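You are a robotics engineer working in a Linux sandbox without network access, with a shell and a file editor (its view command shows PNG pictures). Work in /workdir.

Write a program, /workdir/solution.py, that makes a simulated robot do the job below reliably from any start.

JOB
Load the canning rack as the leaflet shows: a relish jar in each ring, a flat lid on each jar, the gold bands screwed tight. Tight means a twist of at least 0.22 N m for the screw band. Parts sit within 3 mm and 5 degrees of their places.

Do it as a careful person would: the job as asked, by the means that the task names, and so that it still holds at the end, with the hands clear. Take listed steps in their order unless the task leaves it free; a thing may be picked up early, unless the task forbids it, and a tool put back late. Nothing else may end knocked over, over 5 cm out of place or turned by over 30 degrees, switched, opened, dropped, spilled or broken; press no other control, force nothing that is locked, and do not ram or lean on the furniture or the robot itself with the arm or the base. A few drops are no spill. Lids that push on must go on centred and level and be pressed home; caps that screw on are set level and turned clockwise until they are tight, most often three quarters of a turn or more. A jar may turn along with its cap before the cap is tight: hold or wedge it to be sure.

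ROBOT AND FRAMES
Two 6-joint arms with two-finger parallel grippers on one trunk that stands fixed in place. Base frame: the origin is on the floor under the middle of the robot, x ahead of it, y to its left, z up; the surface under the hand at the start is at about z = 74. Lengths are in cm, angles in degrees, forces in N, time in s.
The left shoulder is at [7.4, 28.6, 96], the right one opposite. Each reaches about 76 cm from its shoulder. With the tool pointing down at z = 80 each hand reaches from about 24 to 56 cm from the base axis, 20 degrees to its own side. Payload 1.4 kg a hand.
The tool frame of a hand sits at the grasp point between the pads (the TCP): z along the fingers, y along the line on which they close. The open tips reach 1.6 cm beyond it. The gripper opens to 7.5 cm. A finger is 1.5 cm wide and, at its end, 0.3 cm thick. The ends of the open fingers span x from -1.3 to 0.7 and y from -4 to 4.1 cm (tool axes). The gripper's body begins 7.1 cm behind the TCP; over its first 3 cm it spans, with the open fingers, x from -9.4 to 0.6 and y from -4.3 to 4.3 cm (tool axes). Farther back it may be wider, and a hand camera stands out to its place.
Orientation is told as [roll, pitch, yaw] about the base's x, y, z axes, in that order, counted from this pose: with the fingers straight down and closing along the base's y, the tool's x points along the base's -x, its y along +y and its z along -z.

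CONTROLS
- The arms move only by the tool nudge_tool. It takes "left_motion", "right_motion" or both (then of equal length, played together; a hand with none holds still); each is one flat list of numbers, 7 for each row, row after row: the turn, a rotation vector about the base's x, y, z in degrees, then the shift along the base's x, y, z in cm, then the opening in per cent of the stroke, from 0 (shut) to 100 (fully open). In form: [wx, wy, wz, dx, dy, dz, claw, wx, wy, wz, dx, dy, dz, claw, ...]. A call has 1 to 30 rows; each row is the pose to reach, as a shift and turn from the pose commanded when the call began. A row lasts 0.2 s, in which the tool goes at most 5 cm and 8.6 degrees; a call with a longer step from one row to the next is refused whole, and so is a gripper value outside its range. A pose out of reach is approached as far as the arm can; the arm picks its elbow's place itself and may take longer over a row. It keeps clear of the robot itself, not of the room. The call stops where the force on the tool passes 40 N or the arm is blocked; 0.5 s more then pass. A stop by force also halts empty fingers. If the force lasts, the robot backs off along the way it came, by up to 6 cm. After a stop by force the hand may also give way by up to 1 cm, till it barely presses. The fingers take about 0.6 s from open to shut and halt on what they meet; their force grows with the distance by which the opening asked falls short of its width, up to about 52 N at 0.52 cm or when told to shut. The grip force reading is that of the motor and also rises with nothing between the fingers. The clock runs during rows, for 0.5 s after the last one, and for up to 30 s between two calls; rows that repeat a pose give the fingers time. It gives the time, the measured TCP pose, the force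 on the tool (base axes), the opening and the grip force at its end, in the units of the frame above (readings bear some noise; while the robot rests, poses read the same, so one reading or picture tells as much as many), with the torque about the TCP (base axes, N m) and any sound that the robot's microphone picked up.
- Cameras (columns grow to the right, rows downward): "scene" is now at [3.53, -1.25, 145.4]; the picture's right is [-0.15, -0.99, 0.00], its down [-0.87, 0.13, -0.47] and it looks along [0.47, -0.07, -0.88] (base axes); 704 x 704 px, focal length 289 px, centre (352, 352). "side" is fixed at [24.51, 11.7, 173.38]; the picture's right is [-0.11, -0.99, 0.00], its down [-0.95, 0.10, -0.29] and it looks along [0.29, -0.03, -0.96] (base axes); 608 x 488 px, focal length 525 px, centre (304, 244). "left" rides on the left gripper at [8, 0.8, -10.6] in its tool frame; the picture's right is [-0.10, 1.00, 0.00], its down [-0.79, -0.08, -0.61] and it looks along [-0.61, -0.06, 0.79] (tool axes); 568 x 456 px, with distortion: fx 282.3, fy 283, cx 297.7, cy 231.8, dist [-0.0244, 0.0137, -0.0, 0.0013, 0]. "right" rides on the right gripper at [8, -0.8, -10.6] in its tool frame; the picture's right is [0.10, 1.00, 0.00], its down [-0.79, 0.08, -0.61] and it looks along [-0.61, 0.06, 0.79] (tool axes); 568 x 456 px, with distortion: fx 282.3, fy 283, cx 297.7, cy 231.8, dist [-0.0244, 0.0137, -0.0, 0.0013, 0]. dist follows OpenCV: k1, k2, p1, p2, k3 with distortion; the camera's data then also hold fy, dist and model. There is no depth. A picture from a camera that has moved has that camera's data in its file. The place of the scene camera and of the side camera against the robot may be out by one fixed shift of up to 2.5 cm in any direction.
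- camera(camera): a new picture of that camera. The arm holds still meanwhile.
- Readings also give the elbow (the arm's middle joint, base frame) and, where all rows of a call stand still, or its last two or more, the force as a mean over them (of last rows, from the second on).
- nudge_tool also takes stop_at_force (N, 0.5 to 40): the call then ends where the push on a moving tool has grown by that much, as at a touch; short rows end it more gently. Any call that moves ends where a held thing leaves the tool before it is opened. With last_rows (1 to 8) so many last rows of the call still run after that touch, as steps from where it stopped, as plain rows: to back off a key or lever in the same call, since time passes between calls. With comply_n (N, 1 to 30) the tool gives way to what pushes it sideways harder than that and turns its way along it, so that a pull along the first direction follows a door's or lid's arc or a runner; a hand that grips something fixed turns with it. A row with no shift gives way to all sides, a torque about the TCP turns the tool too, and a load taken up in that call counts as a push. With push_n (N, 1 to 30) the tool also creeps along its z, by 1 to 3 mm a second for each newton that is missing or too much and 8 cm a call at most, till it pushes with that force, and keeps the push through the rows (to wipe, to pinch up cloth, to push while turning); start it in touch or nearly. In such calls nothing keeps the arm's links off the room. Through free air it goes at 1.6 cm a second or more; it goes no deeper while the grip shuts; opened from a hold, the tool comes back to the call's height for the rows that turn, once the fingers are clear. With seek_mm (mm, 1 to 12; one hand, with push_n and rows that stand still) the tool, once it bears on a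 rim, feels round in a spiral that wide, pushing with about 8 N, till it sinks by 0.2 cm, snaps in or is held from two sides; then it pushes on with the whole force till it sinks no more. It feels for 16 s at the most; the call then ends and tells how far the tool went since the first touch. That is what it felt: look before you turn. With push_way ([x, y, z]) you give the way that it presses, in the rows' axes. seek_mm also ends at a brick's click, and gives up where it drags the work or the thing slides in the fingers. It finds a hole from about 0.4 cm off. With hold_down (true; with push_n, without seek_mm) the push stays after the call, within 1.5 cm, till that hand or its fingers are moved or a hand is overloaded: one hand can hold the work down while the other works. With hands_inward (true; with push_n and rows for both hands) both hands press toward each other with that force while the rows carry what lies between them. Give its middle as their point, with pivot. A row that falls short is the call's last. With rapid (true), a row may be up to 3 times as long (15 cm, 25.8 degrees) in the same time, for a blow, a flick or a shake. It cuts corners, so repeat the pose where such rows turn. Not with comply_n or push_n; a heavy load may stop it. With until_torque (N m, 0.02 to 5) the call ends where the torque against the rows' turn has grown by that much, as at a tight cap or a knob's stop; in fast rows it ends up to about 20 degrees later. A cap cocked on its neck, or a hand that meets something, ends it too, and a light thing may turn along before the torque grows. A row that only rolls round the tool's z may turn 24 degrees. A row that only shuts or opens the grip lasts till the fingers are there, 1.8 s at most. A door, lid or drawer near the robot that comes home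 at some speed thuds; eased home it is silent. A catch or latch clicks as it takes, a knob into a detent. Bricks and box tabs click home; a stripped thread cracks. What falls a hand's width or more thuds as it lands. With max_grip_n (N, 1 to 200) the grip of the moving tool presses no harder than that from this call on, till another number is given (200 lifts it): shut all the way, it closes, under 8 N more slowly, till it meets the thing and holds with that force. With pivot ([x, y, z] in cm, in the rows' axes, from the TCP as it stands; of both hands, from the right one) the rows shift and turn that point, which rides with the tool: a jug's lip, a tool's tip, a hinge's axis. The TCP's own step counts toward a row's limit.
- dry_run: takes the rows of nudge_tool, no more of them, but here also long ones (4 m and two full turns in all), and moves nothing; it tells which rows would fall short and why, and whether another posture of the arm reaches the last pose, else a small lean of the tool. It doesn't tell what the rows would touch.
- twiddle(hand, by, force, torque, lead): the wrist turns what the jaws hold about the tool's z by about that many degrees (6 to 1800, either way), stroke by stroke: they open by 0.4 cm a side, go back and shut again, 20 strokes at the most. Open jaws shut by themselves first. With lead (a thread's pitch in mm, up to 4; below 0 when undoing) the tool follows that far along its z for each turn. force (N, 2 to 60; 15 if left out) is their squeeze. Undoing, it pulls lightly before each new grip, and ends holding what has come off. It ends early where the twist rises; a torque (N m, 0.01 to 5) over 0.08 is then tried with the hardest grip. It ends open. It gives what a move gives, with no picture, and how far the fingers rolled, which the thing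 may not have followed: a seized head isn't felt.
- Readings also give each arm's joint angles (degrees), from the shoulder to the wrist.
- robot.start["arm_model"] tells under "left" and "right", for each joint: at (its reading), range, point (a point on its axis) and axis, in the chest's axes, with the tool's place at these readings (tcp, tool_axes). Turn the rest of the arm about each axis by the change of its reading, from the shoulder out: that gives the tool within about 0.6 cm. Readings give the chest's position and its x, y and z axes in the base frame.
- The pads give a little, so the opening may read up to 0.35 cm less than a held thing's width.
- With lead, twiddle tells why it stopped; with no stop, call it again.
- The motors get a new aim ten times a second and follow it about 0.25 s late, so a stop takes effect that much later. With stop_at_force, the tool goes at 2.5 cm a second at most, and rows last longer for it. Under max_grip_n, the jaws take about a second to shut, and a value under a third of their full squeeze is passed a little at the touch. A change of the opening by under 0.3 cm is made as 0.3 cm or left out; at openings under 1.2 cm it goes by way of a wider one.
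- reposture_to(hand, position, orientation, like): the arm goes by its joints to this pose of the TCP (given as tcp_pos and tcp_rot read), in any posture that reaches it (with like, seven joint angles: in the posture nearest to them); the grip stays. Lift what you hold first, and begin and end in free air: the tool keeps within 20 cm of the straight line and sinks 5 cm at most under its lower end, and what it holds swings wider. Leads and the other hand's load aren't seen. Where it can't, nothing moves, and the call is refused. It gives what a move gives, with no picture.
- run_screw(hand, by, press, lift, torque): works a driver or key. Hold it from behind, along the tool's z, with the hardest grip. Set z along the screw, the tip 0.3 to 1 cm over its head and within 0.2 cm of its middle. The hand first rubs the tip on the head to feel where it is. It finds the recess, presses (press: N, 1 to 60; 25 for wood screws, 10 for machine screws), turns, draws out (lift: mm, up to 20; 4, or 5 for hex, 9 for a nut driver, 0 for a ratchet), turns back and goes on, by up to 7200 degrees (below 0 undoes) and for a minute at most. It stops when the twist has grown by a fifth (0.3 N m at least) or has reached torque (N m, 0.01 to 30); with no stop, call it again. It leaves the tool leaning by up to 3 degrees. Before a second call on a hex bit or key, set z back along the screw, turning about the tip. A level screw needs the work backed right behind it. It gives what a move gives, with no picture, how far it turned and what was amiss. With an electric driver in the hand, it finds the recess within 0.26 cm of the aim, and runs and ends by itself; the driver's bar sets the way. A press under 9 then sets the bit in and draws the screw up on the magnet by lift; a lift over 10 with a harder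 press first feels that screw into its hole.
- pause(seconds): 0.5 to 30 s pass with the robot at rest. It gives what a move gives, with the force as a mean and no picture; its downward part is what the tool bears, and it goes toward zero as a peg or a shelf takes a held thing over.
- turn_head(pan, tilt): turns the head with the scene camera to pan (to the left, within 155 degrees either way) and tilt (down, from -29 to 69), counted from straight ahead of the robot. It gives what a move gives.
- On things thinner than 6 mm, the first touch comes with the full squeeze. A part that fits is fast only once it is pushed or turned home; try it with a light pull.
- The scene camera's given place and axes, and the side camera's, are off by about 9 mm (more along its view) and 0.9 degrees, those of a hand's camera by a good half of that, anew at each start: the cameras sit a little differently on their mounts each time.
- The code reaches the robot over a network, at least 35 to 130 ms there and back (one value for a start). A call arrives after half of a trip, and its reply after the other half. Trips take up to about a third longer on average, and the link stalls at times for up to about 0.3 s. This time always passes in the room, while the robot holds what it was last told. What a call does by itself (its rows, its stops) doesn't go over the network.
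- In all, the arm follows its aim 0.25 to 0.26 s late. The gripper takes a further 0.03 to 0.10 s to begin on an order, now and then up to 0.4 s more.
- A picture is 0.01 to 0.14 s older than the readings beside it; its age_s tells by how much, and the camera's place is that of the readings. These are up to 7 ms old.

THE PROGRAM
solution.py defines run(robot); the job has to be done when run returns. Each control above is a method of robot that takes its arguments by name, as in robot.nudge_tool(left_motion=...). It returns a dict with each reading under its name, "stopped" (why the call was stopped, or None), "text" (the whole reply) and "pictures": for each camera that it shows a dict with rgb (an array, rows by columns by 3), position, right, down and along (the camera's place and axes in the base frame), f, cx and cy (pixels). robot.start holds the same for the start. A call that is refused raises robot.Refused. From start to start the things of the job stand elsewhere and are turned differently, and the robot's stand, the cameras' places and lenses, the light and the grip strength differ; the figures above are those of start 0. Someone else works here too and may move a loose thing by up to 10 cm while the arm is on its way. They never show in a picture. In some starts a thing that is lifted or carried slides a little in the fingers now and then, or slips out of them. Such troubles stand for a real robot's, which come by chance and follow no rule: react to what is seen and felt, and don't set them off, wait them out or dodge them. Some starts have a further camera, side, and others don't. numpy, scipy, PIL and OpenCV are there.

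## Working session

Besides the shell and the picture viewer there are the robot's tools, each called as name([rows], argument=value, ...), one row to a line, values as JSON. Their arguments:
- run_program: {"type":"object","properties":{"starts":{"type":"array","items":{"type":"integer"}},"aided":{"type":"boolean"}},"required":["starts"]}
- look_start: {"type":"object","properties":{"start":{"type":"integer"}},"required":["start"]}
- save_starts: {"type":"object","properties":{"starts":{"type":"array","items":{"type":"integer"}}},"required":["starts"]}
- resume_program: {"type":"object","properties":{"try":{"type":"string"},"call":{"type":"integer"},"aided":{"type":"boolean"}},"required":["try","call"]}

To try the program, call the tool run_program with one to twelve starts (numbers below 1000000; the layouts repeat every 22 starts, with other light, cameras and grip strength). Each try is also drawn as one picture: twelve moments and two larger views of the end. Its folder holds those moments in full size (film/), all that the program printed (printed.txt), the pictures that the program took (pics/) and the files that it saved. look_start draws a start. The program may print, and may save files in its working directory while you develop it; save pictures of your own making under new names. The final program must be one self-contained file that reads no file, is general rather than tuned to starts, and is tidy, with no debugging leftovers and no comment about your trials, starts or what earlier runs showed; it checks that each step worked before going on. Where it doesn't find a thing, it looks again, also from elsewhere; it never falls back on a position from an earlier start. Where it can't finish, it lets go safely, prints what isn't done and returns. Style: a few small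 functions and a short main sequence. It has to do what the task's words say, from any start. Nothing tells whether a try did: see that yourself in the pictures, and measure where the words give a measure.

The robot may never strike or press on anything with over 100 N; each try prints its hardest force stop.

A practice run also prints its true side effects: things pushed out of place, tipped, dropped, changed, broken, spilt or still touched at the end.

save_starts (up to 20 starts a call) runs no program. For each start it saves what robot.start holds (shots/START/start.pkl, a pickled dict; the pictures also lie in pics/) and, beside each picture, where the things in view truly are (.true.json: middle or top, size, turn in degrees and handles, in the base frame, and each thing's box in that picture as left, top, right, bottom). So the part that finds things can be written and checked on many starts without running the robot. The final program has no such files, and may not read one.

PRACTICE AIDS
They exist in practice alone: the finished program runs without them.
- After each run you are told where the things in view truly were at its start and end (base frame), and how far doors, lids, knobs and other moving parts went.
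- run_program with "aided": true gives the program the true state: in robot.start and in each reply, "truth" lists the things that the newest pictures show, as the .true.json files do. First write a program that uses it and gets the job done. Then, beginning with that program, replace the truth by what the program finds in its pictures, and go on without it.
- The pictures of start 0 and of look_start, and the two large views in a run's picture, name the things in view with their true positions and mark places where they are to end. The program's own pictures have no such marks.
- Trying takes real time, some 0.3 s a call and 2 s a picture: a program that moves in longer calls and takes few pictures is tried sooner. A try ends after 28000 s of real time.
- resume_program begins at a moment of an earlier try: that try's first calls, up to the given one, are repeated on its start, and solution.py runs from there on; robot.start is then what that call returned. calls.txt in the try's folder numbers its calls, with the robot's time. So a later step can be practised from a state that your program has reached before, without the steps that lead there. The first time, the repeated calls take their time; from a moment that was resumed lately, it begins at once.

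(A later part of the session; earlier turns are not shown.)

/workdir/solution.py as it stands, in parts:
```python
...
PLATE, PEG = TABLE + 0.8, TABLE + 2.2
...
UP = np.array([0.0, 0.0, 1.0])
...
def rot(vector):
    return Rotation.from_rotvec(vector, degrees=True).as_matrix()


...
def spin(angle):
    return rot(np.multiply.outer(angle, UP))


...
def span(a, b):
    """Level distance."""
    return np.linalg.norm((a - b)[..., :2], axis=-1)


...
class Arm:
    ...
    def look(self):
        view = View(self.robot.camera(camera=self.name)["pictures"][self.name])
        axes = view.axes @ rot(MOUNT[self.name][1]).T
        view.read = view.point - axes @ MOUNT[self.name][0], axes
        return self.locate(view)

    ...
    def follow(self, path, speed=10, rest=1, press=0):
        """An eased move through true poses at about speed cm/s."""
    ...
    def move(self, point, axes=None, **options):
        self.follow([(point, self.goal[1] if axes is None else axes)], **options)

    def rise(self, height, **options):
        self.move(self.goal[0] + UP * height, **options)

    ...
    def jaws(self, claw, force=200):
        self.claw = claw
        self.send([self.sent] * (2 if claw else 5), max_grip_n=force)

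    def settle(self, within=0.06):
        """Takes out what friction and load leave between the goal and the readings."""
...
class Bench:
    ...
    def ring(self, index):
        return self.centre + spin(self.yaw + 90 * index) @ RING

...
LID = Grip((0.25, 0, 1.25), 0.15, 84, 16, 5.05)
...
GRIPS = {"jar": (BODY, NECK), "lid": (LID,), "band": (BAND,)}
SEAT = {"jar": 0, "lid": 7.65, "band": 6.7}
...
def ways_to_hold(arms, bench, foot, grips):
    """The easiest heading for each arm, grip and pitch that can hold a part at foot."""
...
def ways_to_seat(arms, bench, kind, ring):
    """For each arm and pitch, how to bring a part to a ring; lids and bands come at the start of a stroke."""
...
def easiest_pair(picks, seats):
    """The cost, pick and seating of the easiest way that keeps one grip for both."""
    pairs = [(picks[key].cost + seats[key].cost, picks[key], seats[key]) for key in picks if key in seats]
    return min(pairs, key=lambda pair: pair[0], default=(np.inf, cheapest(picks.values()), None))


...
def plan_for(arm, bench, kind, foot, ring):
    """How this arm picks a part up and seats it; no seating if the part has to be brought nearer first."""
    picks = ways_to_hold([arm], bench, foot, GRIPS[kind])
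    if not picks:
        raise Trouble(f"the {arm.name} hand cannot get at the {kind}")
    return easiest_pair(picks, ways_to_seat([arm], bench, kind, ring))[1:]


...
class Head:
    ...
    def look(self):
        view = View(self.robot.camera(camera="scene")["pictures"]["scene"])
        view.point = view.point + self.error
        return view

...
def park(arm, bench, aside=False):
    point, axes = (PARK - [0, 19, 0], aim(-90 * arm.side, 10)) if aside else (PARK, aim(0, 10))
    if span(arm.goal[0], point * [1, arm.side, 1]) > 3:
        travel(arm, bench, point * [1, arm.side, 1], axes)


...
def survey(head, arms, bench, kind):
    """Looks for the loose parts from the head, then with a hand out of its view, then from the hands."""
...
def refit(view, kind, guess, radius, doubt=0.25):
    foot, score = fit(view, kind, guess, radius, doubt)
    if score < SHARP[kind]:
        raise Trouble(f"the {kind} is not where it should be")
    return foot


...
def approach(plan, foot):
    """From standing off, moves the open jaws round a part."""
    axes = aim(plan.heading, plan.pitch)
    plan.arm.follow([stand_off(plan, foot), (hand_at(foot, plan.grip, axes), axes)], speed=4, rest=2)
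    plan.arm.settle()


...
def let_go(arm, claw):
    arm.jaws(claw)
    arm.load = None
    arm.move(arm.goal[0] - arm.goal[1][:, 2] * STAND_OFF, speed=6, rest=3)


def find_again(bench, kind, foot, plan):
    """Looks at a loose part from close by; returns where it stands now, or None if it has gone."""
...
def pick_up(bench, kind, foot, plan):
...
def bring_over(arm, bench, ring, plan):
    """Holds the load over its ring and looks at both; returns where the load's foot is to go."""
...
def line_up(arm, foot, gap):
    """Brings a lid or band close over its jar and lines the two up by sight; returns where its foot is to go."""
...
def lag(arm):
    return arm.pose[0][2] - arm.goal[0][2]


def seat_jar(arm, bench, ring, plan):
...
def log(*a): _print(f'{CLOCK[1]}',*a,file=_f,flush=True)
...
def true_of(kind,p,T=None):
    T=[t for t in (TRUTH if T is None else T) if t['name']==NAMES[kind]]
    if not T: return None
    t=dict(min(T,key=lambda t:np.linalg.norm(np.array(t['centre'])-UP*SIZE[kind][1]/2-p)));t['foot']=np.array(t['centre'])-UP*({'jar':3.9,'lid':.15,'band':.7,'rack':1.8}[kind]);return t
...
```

```bash
cd /workdir; for r in 020 023 026_start0; do f=$(ls -d runs/${r}* | head -1); echo "# $f"; sed -n '/^def seat_lid/,/^def s[a-z_]*band/p' $f/solution.py | head -16; done; grep -a -B3 "SEATED" runs/026_start[09]/out.txt | grep -a "lid \[" | grep -av band | sed 's/.*out.txt.//; s/ rack .*//; s/ y-*[0-9]* / /g' | cut -c1-120 | head -24
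```

```text
# runs/020_start0
def seat_lid(arm, bench, ring, plan):
    foot = bring_over(arm, bench, ring, aim(plan.heading, plan.pitch))
    lower(arm, foot, 1.2)
    arm.rise(-0.95, speed=2, rest=2)
    let_go(arm, LID.claw)
    refit(arm.look(), "lid", foot, 0.5)


def swing(arm, foot, grip, pitch, start, end, **options):
    """Turns the hand about the upright axis through foot."""
    headings = np.linspace(start, end, int(abs(end - start) / 6) + 2)
    arm.follow([(hand_at(foot, grip, axes), axes) for axes in aim(headings, pitch)], **options)


def seat_band(arm, bench, ring, plan):
# runs/023_start1
def seat_lid(arm, bench, ring, plan):
    """Lays the lid on its jar, then centres it by pinching it and the jar's neck together from another side."""
    foot = bring_over(arm, bench, ring, aim(plan.heading, plan.pitch))
    lower(arm, foot, 1.2)
    arm.rise(-0.95, speed=2, rest=2)
    arm.jaws(RIM.claw)
    arm.load = None
    end = max(stroke(arm, bench, foot, plan.pitch)[-1], plan.heading - 90)
    swing(arm, foot, RIM, plan.pitch, plan.heading, end, rest=2)
    arm.settle(0.1)
    shut(arm, RIM)
    let_go(arm, RIM.claw)
    refit(arm.look(), "lid", foot, 0.7)


def seat_band(arm, bench, ring, plan):
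# runs/026_start0
def seat_lid(arm, bench, ring, plan):
    """Lays the lid on its jar, then centres it by pinching it and the jar's neck together from another side."""
    end = max(stroke(arm, bench, bench.ring(ring) + UP * SEAT["lid"], plan.pitch)[-1], plan.heading - 90)
    foot = bring_over(arm, bench, ring, plan)
    lower(arm, foot, 1.2)
    arm.rise(-0.95, speed=2, rest=2)
    arm.jaws(RIM.claw)
    arm.load = None
    swing(arm, foot + UP * 1.5, RIM, plan.pitch, plan.heading, end)
    arm.rise(-1.5, speed=4, rest=2)
    arm.settle(0.1)
    shut(arm, RIM)
    let_go(arm, RIM.claw)
    refit(arm.look(), "lid", foot, 0.7)


213    swing 90 miss [0.02 0.03 0.16] [ 0.01 -0.02  0.23] tw0.04  jar [0.23 0.03 0.  ] t0 lid [ 0.  0. -0.] t0
219  SEATED  jar [0.23 0.13 0.  ] t0 lid [ 0.1  0.  -0. ] t0
244    swing 90 miss [ 0.05 -0.07  0.4 ] [-0.28 -0.47  0.29] tw0.01  jar [0.17 0.03 0.  ] t0 lid [ 0.5 -0.1  0.1] t4
250  SEATED  jar [0.27 0.03 0.  ] t0 lid [ 0.1 -0.5  0.1] t5
275    swing 90 miss [0.22 0.19 0.65] [ 1.07 -0.76 -0.07] tw-0.03  jar [0.27 0.07 0.  ] t0 lid [0.1 0.2 0.1] t3
281  SEATED  jar [0.27 0.07 0.  ] t0 lid [ 0.  0. -0.] t0
305    swing 90 miss [ 0.02 -0.19  0.07] [-0.19  0.01  0.14] tw0.01  jar [ 0.13 -0.13  0.  ] t0 lid [ 0.  0. -0.] t0
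311  SEATED  jar [ 0.13 -0.23  0.  ] t0 lid [ 0.  0. -0.] t0
168  SEATED  jar [0.28 0.02 0.  ] t0 lid [ 0.1  0.  -0. ] t0
194    swing 90 miss [-0.03  0.06 -0.31] [0.35 0.   0.03] tw0.06  jar [-0.12  0.18  0.  ] t0 lid [ 0.7 -0.4  0.1] t7
202  SEATED  jar [0.08 0.28 0.  ] t0 lid [ 0.5 -0.5  0.1] t8
235  SEATED  jar [-0.28 -0.08  0.  ] t0 lid [0.3 0.2 0.1] t3
267  SEATED  jar [0.02 0.08 0.  ] t0 lid [ 0.  0. -0.] t0
```

```bash
cd /workdir; cat > dev/exp1.py <<'E'

def rel(kind,ring,h):
    b=STATE['bench'];j=true_of('jar',b.ring(ring));t=true_of(kind,b.ring(ring)+UP*SEAT[kind])
    if not j or not t: return '?'
    return f"{spin(-h)@(t['foot']-j['foot']*[1,1,0]-UP*(PLATE+SEAT[kind]))}t{t['tilt']}".replace('  ',' ')
def fetch(head,arms,bench,kind,ring):
    if not bench.loose[kind]: survey(head,arms,bench,kind)
    picks=[ways_to_hold(arms,bench,f,GRIPS[kind]) for f in bench.loose[kind]];seats=ways_to_seat(arms,bench,kind,ring)
    pairs=[easiest_pair(p,seats) for p in picks];i=np.argmin([p[0] for p in pairs]);plan=pairs[i][1];arm=plan.arm
    park(arms[arms[0] is arm],bench);foot=find_again(bench,kind,bench.loose[kind][i],plan)
    plan,seat=plan_for(arm,bench,kind,foot,ring);pick_up(bench,kind,foot,plan);return arm,seat
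def work(head,arms,bench):
    survey(head,arms,bench,'jar');rng=np.random.default_rng(int(bench.centre[0]*100))
    reach=[min(span(bench.ring(r),a.shoulder) for a in arms) for r in range(4)];ring=int(np.argmin(np.abs(np.array(reach)-rng.uniform(46,57))));STATE['ring']=ring
    arm,seat=fetch(head,arms,bench,'jar',ring);seat_jar(arm,bench,ring,seat);bench.held[ring]=1
    arm,plan=fetch(head,arms,bench,'lid',ring);h=plan.heading;foot=bring_over(arm,bench,ring,plan)
    for n in range(9):
        way=(n+2*(n<8)*int(bench.centre[0]*10))%3 if n<8 else 1
        foot=line_up(arm,foot,1.2);o=f'XL way{way} p{plan.pitch} lined {rel("lid",ring,h)}'
        arm.move(foot+UP*(.75,.1,.1)[way]-arm.goal[1]@arm.load[1],speed=2,rest=2);o+=f' low {rel("lid",ring,h)} lag{lag(arm):.2f}'
        if way==1: arm.jaws(74);o+=f' ajar {rel("lid",ring,h)}'
        arm.jaws(94);o+=f' open {rel("lid",ring,h)}'
        let_go(arm,94);log(o,'away',rel('lid',ring,h))
        t=true_of('lid',foot)
        if span(t['foot'],foot)>2 or t['foot'][2]<80:
            arm,plan=fetch(head,arms,bench,'lid',ring);h=plan.heading;foot=bring_over(arm,bench,ring,plan);continue
        if n==8: break
        view=arm.look();lid=refit(view,'lid',foot,1.3,.1);p=plan._replace(grip=LID._replace(height=.3))
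        approach(p,lid);arm.jaws(0,16);arm.load='lid',(lid-arm.goal[0])@arm.goal[1],p;o=f'XR w{arm.width}';arm.rise(3,speed=4);log(o,arm.width,rel('lid',ring,h))
        if arm.width<4: break
    bench.held[ring]=2;arm.load=None;arm.jaws(94)
    arm,plan=fetch(head,arms,bench,'band',ring);h=plan.heading;foot=bring_over(arm,bench,ring,plan)
    for n in range(14):
        way=(0,1,0,2)[n%4];foot=line_up(arm,foot,2.1);axes=arm.goal[1];held=arm.load[1];o=f'XB way{way} p{plan.pitch} lid {rel("lid",ring,h)} lined {rel("band",ring,h)}'
        if way==0: arm.move(foot+UP*.3-axes@held,speed=2,rest=2)
        else:
            f=foot+(way==2)*spin(rng.uniform(0,360))@[.3,0,0];side=spin(h)@[0,arm.side,0]
            def pose(d,gap,tilt):
                a=rot(tilt*np.cross(UP,side))@axes;return f+d*side+UP*gap-a@held,a
            arm.follow([pose(.5,2.6,15)],speed=3,rest=2);arm.settle(.1)
            arm.follow([pose(.5,1.4,15)],speed=2,rest=2);o+=f' in {rel("band",ring,h)}'
            arm.follow([pose(-.3,1.4,15)],speed=2,rest=2);o+=f' hook {rel("band",ring,h)}'
            arm.follow([pose(-.3,.65,0),pose(0,.3,0)],speed=2,rest=2)
        log(o,'end',rel('band',ring,h),f'lag{lag(arm):.2f}','jar t',true_of('jar',foot)['tilt'],'miss',spin(-h)@(arm.pose[0]-arm.goal[0]))
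        arm.rise(3,speed=2);arm.move(foot+UP*5+rng.normal(0,1,3)-axes@held,axes)
    arm.rise(5)
MAX_TROUBLE=0
E
sh dev/build.sh; cat dev/exp1.py >> solution.py; cat dev/build.sh; python3 -c "import solution"
```

```text
1504 solution.py
cd /workdir && cat src/*.py dev/dbg.py "$@" > solution.py && python3 -m py_compile solution.py && wc -l solution.py
```

run_program(starts=[45,46,48,50,52,53,55,57], aided=true)

```text
start 45: the program ran to its end; ended at 186 s after 123 calls; force stops 0; side effects: none; picture: runs/032_start45/film.png
truly, at the start (base frame, cm): canning rack middle [39.0, 12.0, 76.6], turned -88.0 degrees; relish jar middle [42.4, 43.0, 77.9], turned 113.0 degrees; flat lid middle [25.9, -9.6, 76.4], turned -101.0 degrees; relish jar middle [54.8, 44.2, 77.9], turned -173.0 degrees; flat lid middle [24.3, -18.0, 76.4], turned -101.0 degrees; relish jar middle [32.6, 30.0, 77.9], turned 137.0 degrees; flat lid middle [34.1, -11.1, 76.4], turned -101.0 degrees; relish jar middle [53.8, 31.5, 77.9], turned 34.0 degrees; flat lid middle [32.5, -19.6, 76.4], turned -101.0 degrees; screw band middle [43.0, -9.0, 74.7], turned -90.0 degrees; screw band middle [46.6, -17.2, 74.7], turned -85.0 degrees; screw band middle [54.9, -6.7, 74.7], turned 86.0 degrees; screw band middle [63.6, -14.1, 74.7], turned 141.0 degrees; white pizza box left lid wing middle [27.4, -42.2, 74.1], turned to 0.0 degrees (shut 90.0, open 0.0); white pizza box lid middle [37.5, -42.5, 74.1], turned to 0.0 degrees (shut 90.0, open 0.0); white pizza box left back ear middle [26.5, -53.6, 74.1], turned to 0.0 degrees (shut 90.0, open 0.0)
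truly, at the end (base frame, cm): canning rack middle [39.0, 12.0, 76.6], turned -89.0 degrees; relish jar middle [42.4, 43.0, 77.9], turned 113.0 degrees; flat lid middle [25.9, -9.6, 76.4], turned -101.0 degrees; relish jar middle [54.8, 44.2, 77.9], turned -173.0 degrees; flat lid middle [42.7, 5.8, 82.8], turned 10.0 degrees; relish jar middle [43.8, 7.1, 78.7], turned 107.0 degrees; flat lid middle [34.1, -11.1, 76.4], turned -101.0 degrees; relish jar middle [53.8, 31.5, 77.9], turned 34.0 degrees; flat lid middle [32.5, -19.6, 76.4], turned -101.0 degrees; screw band middle [43.0, -9.0, 74.7], turned -90.0 degrees; screw band middle [46.6, -17.2, 74.7], turned -85.0 degrees; screw band middle [54.9, -6.7, 74.7], turned 86.0 degrees; screw band middle [63.6, -14.1, 74.7], turned 141.0 degrees; white pizza box left lid wing middle [27.4, -42.2, 74.1], turned to 0.0 degrees (shut 90.0, open 0.0); canning leaflet middle [69.9, 16.9, 87.3], turned -89.0 degrees; white pizza box lid flap middle [37.5, -31.9, 74.1], turned to 0.0 degrees (shut 90.0, open 0.0)
truly, parts that move: white pizza box left lid wing turns from 90 (shut) to 0 (open) degrees: 0 at the start, 0 to 0 on the way, 0 at the end; white pizza box lid turns from 90 (shut) to 0 (open) degrees: 0 at the start, 0 to 0 on the way, 0 at the end; white pizza box left back ear turns from 90 (shut) to 0 (open) degrees: 0 at the start, 0 to 0 on the way, 0 at the end; white pizza box lid flap turns from 90 (shut) to 0 (open) degrees: 0 at the start, 0 to 0 on the way, 0 at the end

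start 46: the program ran to its end; ended at 65 s after 33 calls; force stops 0; side effects: none; picture: runs/032_start46/film.png
truly, at the start (base frame, cm): canning rack middle [48.6, 2.9, 76.6], turned -89.0 degrees; relish jar middle [29.3, 2.9, 77.9], turned -147.0 degrees; flat lid middle [29.7, -14.9, 76.4], turned -93.0 degrees; relish jar middle [43.6, 22.4, 77.9], turned -66.0 degrees; flat lid middle [29.3, -23.5, 76.4], turned -93.0 degrees; relish jar middle [45.0, 36.5, 77.9], turned -60.0 degrees; flat lid middle [38.1, -15.4, 76.4], turned -93.0 degrees; relish jar middle [55.1, 20.5, 77.9], turned -117.0 degrees; flat lid middle [37.7, -23.9, 76.4], turned -93.0 degrees; screw band middle [48.0, -14.0, 74.7], turned -90.0 degrees; screw band middle [63.1, -30.2, 74.7], turned 47.0 degrees; screw band middle [59.0, -17.6, 74.7], turned 108.0 degrees; screw band middle [48.1, -23.6, 74.7], turned -50.0 degrees; peg board middle [33.7, -19.4, 75.1], turned -93.0 degrees; white pizza box lid flap middle [42.5, -36.9, 74.1], turned to 0.0 degrees (shut 90.0, open 0.0); white pizza box left lid wing middle [32.4, -47.2, 74.1], turned to 0.0 degrees (shut 90.0, open 0.0)
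truly, at the end (base frame, cm): canning rack middle [48.6, 2.9, 76.6], turned -89.0 degrees; relish jar middle [27.3, -5.1, 77.9], turned -147.0 degrees; flat lid middle [29.7, -14.9, 76.4], turned -93.0 degrees; relish jar middle [43.6, 22.4, 77.9], turned -66.0 degrees; flat lid middle [29.3, -23.5, 76.4], turned -93.0 degrees; relish jar middle [45.0, 36.5, 77.9], turned -60.0 degrees; flat lid middle [38.1, -15.4, 76.4], turned -93.0 degrees; relish jar middle [55.1, 20.5, 77.9], turned -117.0 degrees; flat lid middle [37.7, -23.9, 76.4], turned -93.0 degrees; screw band middle [48.0, -14.0, 74.7], turned -90.0 degrees; screw band middle [63.1, -30.2, 74.7], turned 47.0 degrees; screw band middle [59.0, -17.6, 74.7], turned 108.0 degrees; screw band middle [48.1, -23.6, 74.7], turned -50.0 degrees; peg board middle [33.7, -19.4, 75.1], turned -93.0 degrees; white pizza box lid flap middle [42.5, -36.9, 74.1], turned to 0.0 degrees (shut 90.0, open 0.0)
truly, parts that move: white pizza box lid flap turns from 90 (shut) to 0 (open) degrees: 0 at the start, 0 to 0 on the way, 0 at the end; white pizza box left lid wing turns from 90 (shut) to 0 (open) degrees: 0 at the start, 0 to 0 on the way, 0 at the end

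start 48: the program ran to its end; ended at 797 s after 598 calls; force stops 0; side effects: cn band1 is still touched; picture: runs/032_start48/film.png
truly, at the start (base frame, cm): canning rack middle [37.7, 10.4, 76.6], turned -90.0 degrees; relish jar middle [32.1, 40.4, 77.9], turned -46.0 degrees; flat lid middle [22.9, -9.5, 76.4], turned -90.0 degrees; relish jar middle [35.7, 31.0, 77.9], turned -83.0 degrees; flat lid middle [22.9, -18.1, 76.4], turned -90.0 degrees; relish jar middle [50.3, 32.8, 77.9], turned -65.0 degrees; flat lid middle [31.3, -9.5, 76.4], turned -90.0 degrees; relish jar middle [56.2, 19.6, 77.9], turned 17.0 degrees; flat lid middle [31.3, -18.1, 76.4], turned -90.0 degrees; screw band middle [41.7, -7.8, 74.7], turned -89.0 degrees; screw band middle [55.2, 3.5, 74.7], turned -53.0 degrees; screw band middle [52.4, -6.4, 74.7], turned -158.0 degrees; screw band middle [65.8, -22.9, 74.7], turned -11.0 degrees; peg board middle [27.1, -13.8, 75.1], turned -90.0 degrees; white pizza box lid flap middle [37.5, -31.9, 74.1], turned to 0.0 degrees (shut 90.0, open 0.0); white pizza box left lid wing middle [27.4, -42.2, 74.1], turned to 0.0 degrees (shut 90.0, open 0.0)
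truly, at the end (base frame, cm): canning rack middle [37.7, 10.4, 76.6], turned -90.0 degrees; relish jar middle [32.1, 40.4, 77.9], turned -46.0 degrees; flat lid middle [22.9, -9.5, 76.4], turned -90.0 degrees; relish jar middle [35.7, 31.0, 77.9], turned -83.0 degrees; flat lid middle [22.9, -18.1, 76.4], turned -90.0 degrees; relish jar middle [42.4, 5.3, 78.7], turned -99.0 degrees; flat lid middle [42.9, 4.7, 82.9], turned 4.0 degrees; relish jar middle [56.2, 19.6, 77.9], turned 17.0 degrees; flat lid middle [42.4, 5.4, 82.6], turned -3.0 degrees; screw band middle [41.8, 5.9, 91.3], turned -6.0 degrees; screw band middle [55.2, 3.5, 74.7], turned -53.0 degrees; screw band middle [52.4, -6.4, 74.7], turned -158.0 degrees; screw band middle [65.8, -22.9, 74.7], turned -11.0 degrees; white pizza box left lid wing middle [27.4, -42.2, 74.1], turned to 0.0 degrees (shut 90.0, open 0.0); white pizza box lid flap middle [37.5, -31.9, 74.1], turned to 0.0 degrees (shut 90.0, open 0.0); peg board middle [27.1, -13.8, 75.1], turned -90.0 degrees
truly, parts that move: white pizza box lid flap turns from 90 (shut) to 0 (open) degrees: 0 at the start, 0 to 0 on the way, 0 at the end; white pizza box left lid wing turns from 90 (shut) to 0 (open) degrees: 0 at the start, 0 to 0 on the way, 0 at the end; white pizza box lid turns from 90 (shut) to 0 (open) degrees: 0 at the start, 0 to 0 on the way, 0 at the end

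start 50: the program ran to its end; ended at 450 s after 316 calls; force stops 0; side effects: none; picture: runs/032_start50/film.png
truly, at the start (base frame, cm): canning rack middle [47.6, -1.7, 76.6], turned -121.0 degrees; relish jar middle [60.5, 25.1, 77.9], turned -138.0 degrees; flat lid middle [24.7, -10.3, 76.4], turned -137.0 degrees; relish jar middle [69.2, -7.7, 77.9], turned 34.0 degrees; flat lid middle [18.5, -16.2, 76.4], turned -137.0 degrees; relish jar middle [61.2, 13.2, 77.9], turned -50.0 degrees; flat lid middle [30.5, -16.4, 76.4], turned -137.0 degrees; relish jar middle [75.1, 9.0, 77.9], turned 69.0 degrees; flat lid middle [24.2, -22.3, 76.4], turned -137.0 degrees; screw band middle [42.7, -25.7, 74.7], turned -125.0 degrees; screw band middle [28.2, -31.2, 74.7], turned -142.0 degrees; screw band middle [61.3, -15.7, 74.7], turned -48.0 degrees; screw band middle [43.4, -45.6, 74.7], turned -112.0 degrees; peg board middle [24.5, -16.3, 75.1], turned -137.0 degrees; white pizza box lid flap middle [18.1, -35.0, 74.1], turned to 0.0 degrees (shut 90.0, open 0.0); white pizza box lid middle [10.6, -42.5, 74.1], turned to 0.0 degrees (shut 90.0, open 0.0)
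truly, at the end (base frame, cm): canning rack middle [47.5, -1.7, 76.6], turned -121.0 degrees; relish jar middle [60.5, 25.1, 77.9], turned -138.0 degrees; flat lid middle [49.0, -8.1, 82.9], turned -133.0 degrees; relish jar middle [69.2, -7.7, 77.9], turned 34.0 degrees; flat lid middle [18.5, -16.2, 76.4], turned -137.0 degrees; relish jar middle [49.0, -8.1, 78.7], turned -80.0 degrees; flat lid middle [49.0, -8.1, 82.6], turned -105.0 degrees; relish jar middle [75.1, 9.0, 77.9], turned 69.0 degrees; flat lid middle [24.2, -22.3, 76.4], turned -137.0 degrees; screw band middle [51.1, -27.5, 74.7], turned -123.0 degrees; screw band middle [28.2, -31.2, 74.7], turned -142.0 degrees; screw band middle [61.3, -15.7, 74.7], turned -48.0 degrees; screw band middle [43.4, -45.6, 74.7], turned -112.0 degrees; peg board middle [24.5, -16.3, 75.1], turned -137.0 degrees; white pizza box lid flap middle [18.1, -35.0, 74.1], turned to 0.0 degrees (shut 90.0, open 0.0); white pizza box right lid wing middle [17.9, -49.4, 74.1], turned to 0.0 degrees (shut 90.0, open 0.0)
truly, parts that move: white pizza box lid flap turns from 90 (shut) to 0 (open) degrees: 0 at the start, 0 to 0 on the way, 0 at the end; white pizza box lid turns from 90 (shut) to 0 (open) degrees: 0 at the start, 0 to 0 on the way, 0 at the end; white pizza box right lid wing turns from 90 (shut) to 0 (open) degrees: 0 at the start, 0 to 0 on the way, 0 at the end

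start 52: the program ran to its end; ended at 529 s after 375 calls; force stops 0; side effects: cn band1 is still touched; picture: runs/032_start52/film.png
truly, at the start (base frame, cm): canning rack middle [50.1, 5.1, 76.6], turned -136.0 degrees; relish jar middle [54.7, 26.6, 77.9], turned -68.0 degrees; flat lid middle [26.8, 0.4, 76.4], turned -129.0 degrees; relish jar middle [40.7, 18.5, 77.9], turned 144.0 degrees; flat lid middle [21.4, -6.2, 76.4], turned -129.0 degrees; relish jar middle [65.4, 21.8, 77.9], turned -50.0 degrees; flat lid middle [33.3, -4.9, 76.4], turned -129.0 degrees; relish jar middle [76.1, 24.9, 77.9], turned 40.0 degrees; flat lid middle [27.9, -11.6, 76.4], turned -129.0 degrees; screw band middle [38.4, -22.8, 74.7], turned -48.0 degrees; screw band middle [59.3, -9.5, 74.7], turned -12.0 degrees; screw band middle [34.1, -34.0, 74.7], turned -119.0 degrees; screw band middle [46.7, -16.2, 74.7], turned 20.0 degrees; peg board middle [27.3, -5.6, 75.1], turned -129.0 degrees; white pizza box lid flap middle [21.6, -24.4, 74.1], turned to 0.0 degrees (shut 90.0, open 0.0); white pizza box lid middle [14.1, -31.9, 74.1], turned to 0.0 degrees (shut 90.0, open 0.0)
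truly, at the end (base frame, cm): canning rack middle [50.1, 5.1, 76.6], turned -136.0 degrees; relish jar middle [57.2, 5.0, 78.7], turned -89.0 degrees; flat lid middle [26.8, 0.4, 76.4], turned -129.0 degrees; relish jar middle [40.7, 18.5, 77.9], turned 144.0 degrees; flat lid middle [21.4, -6.2, 76.4], turned -129.0 degrees; relish jar middle [65.4, 21.8, 77.9], turned -50.0 degrees; flat lid middle [57.5, 5.0, 82.7], turned -61.0 degrees; relish jar middle [76.1, 24.9, 77.9], turned 40.0 degrees; flat lid middle [27.9, -11.6, 76.4], turned -129.0 degrees; screw band middle [57.2, 5.1, 91.9], turned 55.0 degrees; screw band middle [59.3, -9.5, 74.7], turned -12.0 degrees; screw band middle [34.1, -34.0, 74.7], turned -119.0 degrees; screw band middle [46.7, -16.2, 74.7], turned 20.0 degrees; white pizza box right lid wing middle [21.5, -38.8, 74.1], turned to 0.0 degrees (shut 90.0, open 0.0); white pizza box lid flap middle [21.6, -24.4, 74.1], turned to 0.0 degrees (shut 90.0, open 0.0); white pizza box lid middle [14.1, -31.9, 74.1], turned to 0.0 degrees (shut 90.0, open 0.0)
truly, parts that move: white pizza box lid flap turns from 90 (shut) to 0 (open) degrees: 0 at the start, 0 to 0 on the way, 0 at the end; white pizza box lid turns from 90 (shut) to 0 (open) degrees: 0 at the start, 0 to 0 on the way, 0 at the end; white pizza box right lid wing turns from 90 (shut) to 0 (open) degrees: 0 at the start, 0 to 0 on the way, 0 at the end

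start 53: the program ran to its end; ended at 477 s after 351 calls; force stops 0; side effects: cn band2 is still touched; picture: runs/032_start53/film.png
truly, at the start (base frame, cm): canning rack middle [43.0, 3.7, 76.6], turned -87.0 degrees; relish jar middle [31.5, 33.2, 77.9], turned -153.0 degrees; flat lid middle [31.1, -15.6, 76.4], turned -98.0 degrees; relish jar middle [42.3, 37.7, 77.9], turned 1.0 degrees; flat lid middle [29.9, -24.1, 76.4], turned -98.0 degrees; relish jar middle [57.2, 25.8, 77.9], turned 135.0 degrees; flat lid middle [39.4, -16.8, 76.4], turned -98.0 degrees; relish jar middle [53.1, 36.0, 77.9], turned 77.0 degrees; flat lid middle [38.2, -25.4, 76.4], turned -98.0 degrees; screw band middle [59.7, 8.6, 74.7], turned 84.0 degrees; screw band middle [54.9, -18.5, 74.7], turned -98.0 degrees; screw band middle [63.7, -19.5, 74.7], turned 65.0 degrees; screw band middle [66.6, -30.7, 74.7], turned -153.0 degrees; white pizza box left lid wing middle [32.4, -47.2, 74.1], turned to 0.0 degrees (shut 90.0, open 0.0); white pizza box left back ear middle [31.5, -58.6, 74.1], turned to 0.0 degrees (shut 90.0, open 0.0); white pizza box lid middle [42.5, -47.5, 74.1], turned to 0.0 degrees (shut 90.0, open 0.0)
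truly, at the end (base frame, cm): canning rack middle [43.0, 3.7, 76.6], turned -87.0 degrees; relish jar middle [31.5, 33.2, 77.9], turned -153.0 degrees; flat lid middle [31.1, -15.6, 76.4], turned -98.0 degrees; relish jar middle [42.3, 37.7, 77.9], turned 1.0 degrees; flat lid middle [29.9, -24.1, 76.4], turned -98.0 degrees; relish jar middle [48.3, -0.8, 78.7], turned 109.0 degrees; flat lid middle [48.1, -0.8, 82.7], turned -44.0 degrees; relish jar middle [53.1, 36.0, 77.9], turned 77.0 degrees; flat lid middle [38.2, -25.4, 76.4], turned -98.0 degrees; screw band middle [59.7, 8.6, 74.7], turned 84.0 degrees; screw band middle [47.1, -1.7, 84.2], turned -30.0 degrees; screw band middle [63.7, -19.5, 74.7], turned 65.0 degrees; screw band middle [66.6, -30.7, 74.7], turned -153.0 degrees; peg board middle [34.6, -20.5, 75.1], turned -98.0 degrees; canning leaflet middle [75.8, 8.9, 87.3], turned -90.0 degrees; white pizza box lid flap middle [42.5, -36.9, 74.1], turned to 0.0 degrees (shut 90.0, open 0.0)
truly, parts that move: white pizza box left lid wing turns from 90 (shut) to 0 (open) degrees: 0 at the start, 0 to 0 on the way, 0 at the end; white pizza box left back ear turns from 90 (shut) to 0 (open) degrees: 0 at the start, 0 to 0 on the way, 0 at the end; white pizza box lid turns from 90 (shut) to 0 (open) degrees: 0 at the start, 0 to 0 on the way, 0 at the end; white pizza box lid flap turns from 90 (shut) to 0 (open) degrees: 0 at the start, 0 to 0 on the way, 0 at the end; white pizza box right lid wing turns from 90 (shut) to 0 (open) degrees: 0 at the start, 0 to 0 on the way, 0 at the end

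start 55: the program ran to its end; ended at 84 s after 47 calls; force stops 0; side effects: none; picture: runs/032_start55/film.png
truly, at the start (base frame, cm): canning rack middle [50.5, -0.2, 76.6], turned -129.0 degrees; relish jar middle [58.3, 22.0, 77.9], turned -29.0 degrees; flat lid middle [25.3, -9.7, 76.4], turned -130.0 degrees; relish jar middle [66.5, 30.1, 77.9], turned -27.0 degrees; flat lid middle [19.8, -16.3, 76.4], turned -130.0 degrees; relish jar middle [73.5, 4.1, 77.9], turned 15.0 degrees; flat lid middle [31.8, -15.1, 76.4], turned -130.0 degrees; relish jar middle [69.0, 17.7, 77.9], turned 118.0 degrees; flat lid middle [26.3, -21.7, 76.4], turned -130.0 degrees; screw band middle [47.3, -25.9, 74.7], turned -48.0 degrees; screw band middle [40.4, -20.7, 74.7], turned -119.0 degrees; screw band middle [52.0, -40.6, 74.7], turned 105.0 degrees; screw band middle [36.0, -38.7, 74.7], turned -5.0 degrees; peg board middle [25.8, -15.7, 75.1], turned -130.0 degrees; white pizza box lid flap middle [21.6, -31.4, 74.1], turned to 0.0 degrees (shut 90.0, open 0.0); white pizza box lid middle [14.1, -38.9, 74.1], turned to 0.0 degrees (shut 90.0, open 0.0)
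truly, at the end (base frame, cm): canning rack middle [50.5, -0.2, 76.6], turned -129.0 degrees; relish jar middle [57.2, 20.6, 77.9], turned -23.0 degrees; flat lid middle [25.3, -9.7, 76.4], turned -130.0 degrees; relish jar middle [66.5, 30.1, 77.9], turned -27.0 degrees; flat lid middle [19.8, -16.3, 76.4], turned -130.0 degrees; relish jar middle [73.5, 4.1, 77.9], turned 15.0 degrees; flat lid middle [31.8, -15.1, 76.4], turned -130.0 degrees; relish jar middle [69.0, 17.7, 77.9], turned 118.0 degrees; flat lid middle [26.3, -21.7, 76.4], turned -130.0 degrees; screw band middle [47.3, -25.9, 74.7], turned -48.0 degrees; screw band middle [40.4, -20.7, 74.7], turned -119.0 degrees; screw band middle [52.0, -40.6, 74.7], turned 105.0 degrees; screw band middle [36.0, -38.7, 74.7], turned -5.0 degrees; white pizza box lid flap middle [21.6, -31.4, 74.1], turned to 0.0 degrees (shut 90.0, open 0.0); white pizza box lid middle [14.1, -38.9, 74.1], turned to 0.0 degrees (shut 90.0, open 0.0); white pizza box right lid wing middle [21.4, -45.8, 74.1], turned to 0.0 degrees (shut 90.0, open 0.0)
truly, parts that move: white pizza box lid flap turns from 90 (shut) to 0 (open) degrees: 0 at the start, 0 to 0 on the way, 0 at the end; white pizza box lid turns from 90 (shut) to 0 (open) degrees: 0 at the start, 0 to 0 on the way, 0 at the end; white pizza box right lid wing turns from 90 (shut) to 0 (open) degrees: 0 at the start, 0 to 0 on the way, 0 at the end

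start 57: the program ran to its end; ended at 452 s after 336 calls; force stops 0; side effects: cn band1 is still touched; picture: runs/032_start57/film.png
truly, at the start (base frame, cm): canning rack middle [37.3, 7.5, 76.6], turned -3.0 degrees; relish jar middle [33.6, 42.1, 77.9], turned -47.0 degrees; flat lid middle [25.0, -11.2, 76.4], turned -97.0 degrees; relish jar middle [35.4, 26.9, 77.9], turned 15.0 degrees; flat lid middle [23.9, -19.7, 76.4], turned -97.0 degrees; relish jar middle [44.4, 25.9, 77.9], turned -9.0 degrees; flat lid middle [33.3, -12.2, 76.4], turned -97.0 degrees; relish jar middle [53.5, 30.3, 77.9], turned -89.0 degrees; flat lid middle [32.3, -20.7, 76.4], turned -97.0 degrees; screw band middle [46.7, -10.7, 74.7], turned -89.0 degrees; screw band middle [56.9, -3.8, 74.7], turned -152.0 degrees; screw band middle [62.7, -19.0, 74.7], turned 149.0 degrees; screw band middle [48.9, -21.2, 74.7], turned 138.0 degrees; peg board middle [28.6, -16.0, 75.1], turned -97.0 degrees; white pizza box lid flap middle [37.5, -31.9, 74.1], turned to 0.0 degrees (shut 90.0, open 0.0); canning leaflet middle [72.6, 11.7, 87.3], turned -90.0 degrees
truly, at the end (base frame, cm): canning rack middle [37.3, 7.5, 76.6], turned -3.0 degrees; relish jar middle [33.6, 42.1, 77.9], turned -47.0 degrees; flat lid middle [25.0, -11.2, 76.4], turned -97.0 degrees; relish jar middle [42.0, 2.6, 78.7], turned -22.0 degrees; flat lid middle [23.9, -19.7, 76.4], turned -97.0 degrees; relish jar middle [44.4, 25.9, 77.9], turned -9.0 degrees; flat lid middle [42.0, 2.6, 82.6], turned -17.0 degrees; relish jar middle [53.5, 30.3, 77.9], turned -89.0 degrees; flat lid middle [32.3, -20.7, 76.4], turned -97.0 degrees; screw band middle [43.0, 3.2, 83.9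], turned -16.0 degrees; screw band middle [56.9, -3.8, 74.7], turned -152.0 degrees; screw band middle [62.7, -19.0, 74.7], turned 149.0 degrees; screw band middle [48.9, -21.2, 74.7], turned 138.0 degrees; peg board middle [28.6, -16.0, 75.1], turned -97.0 degrees; canning leaflet middle [72.6, 11.7, 87.3], turned -90.0 degrees; white pizza box lid flap middle [37.5, -31.9, 74.1], turned to 0.0 degrees (shut 90.0, open 0.0)
truly, parts that move: white pizza box lid flap turns from 90 (shut) to 0 (open) degrees: 0 at the start, 0 to 0 on the way, 0 at the end; white pizza box left lid wing turns from 90 (shut) to 0 (open) degrees: 0 at the start, 0 to 0 on the way, 0 at the end; white pizza box lid turns from 90 (shut) to 0 (open) degrees: 0 at the start, 0 to 0 on the way, 0 at the end; white pizza box right lid wing turns from 90 (shut) to 0 (open) degrees: 0 at the start, 0 to 0 on the way, 0 at the end
```

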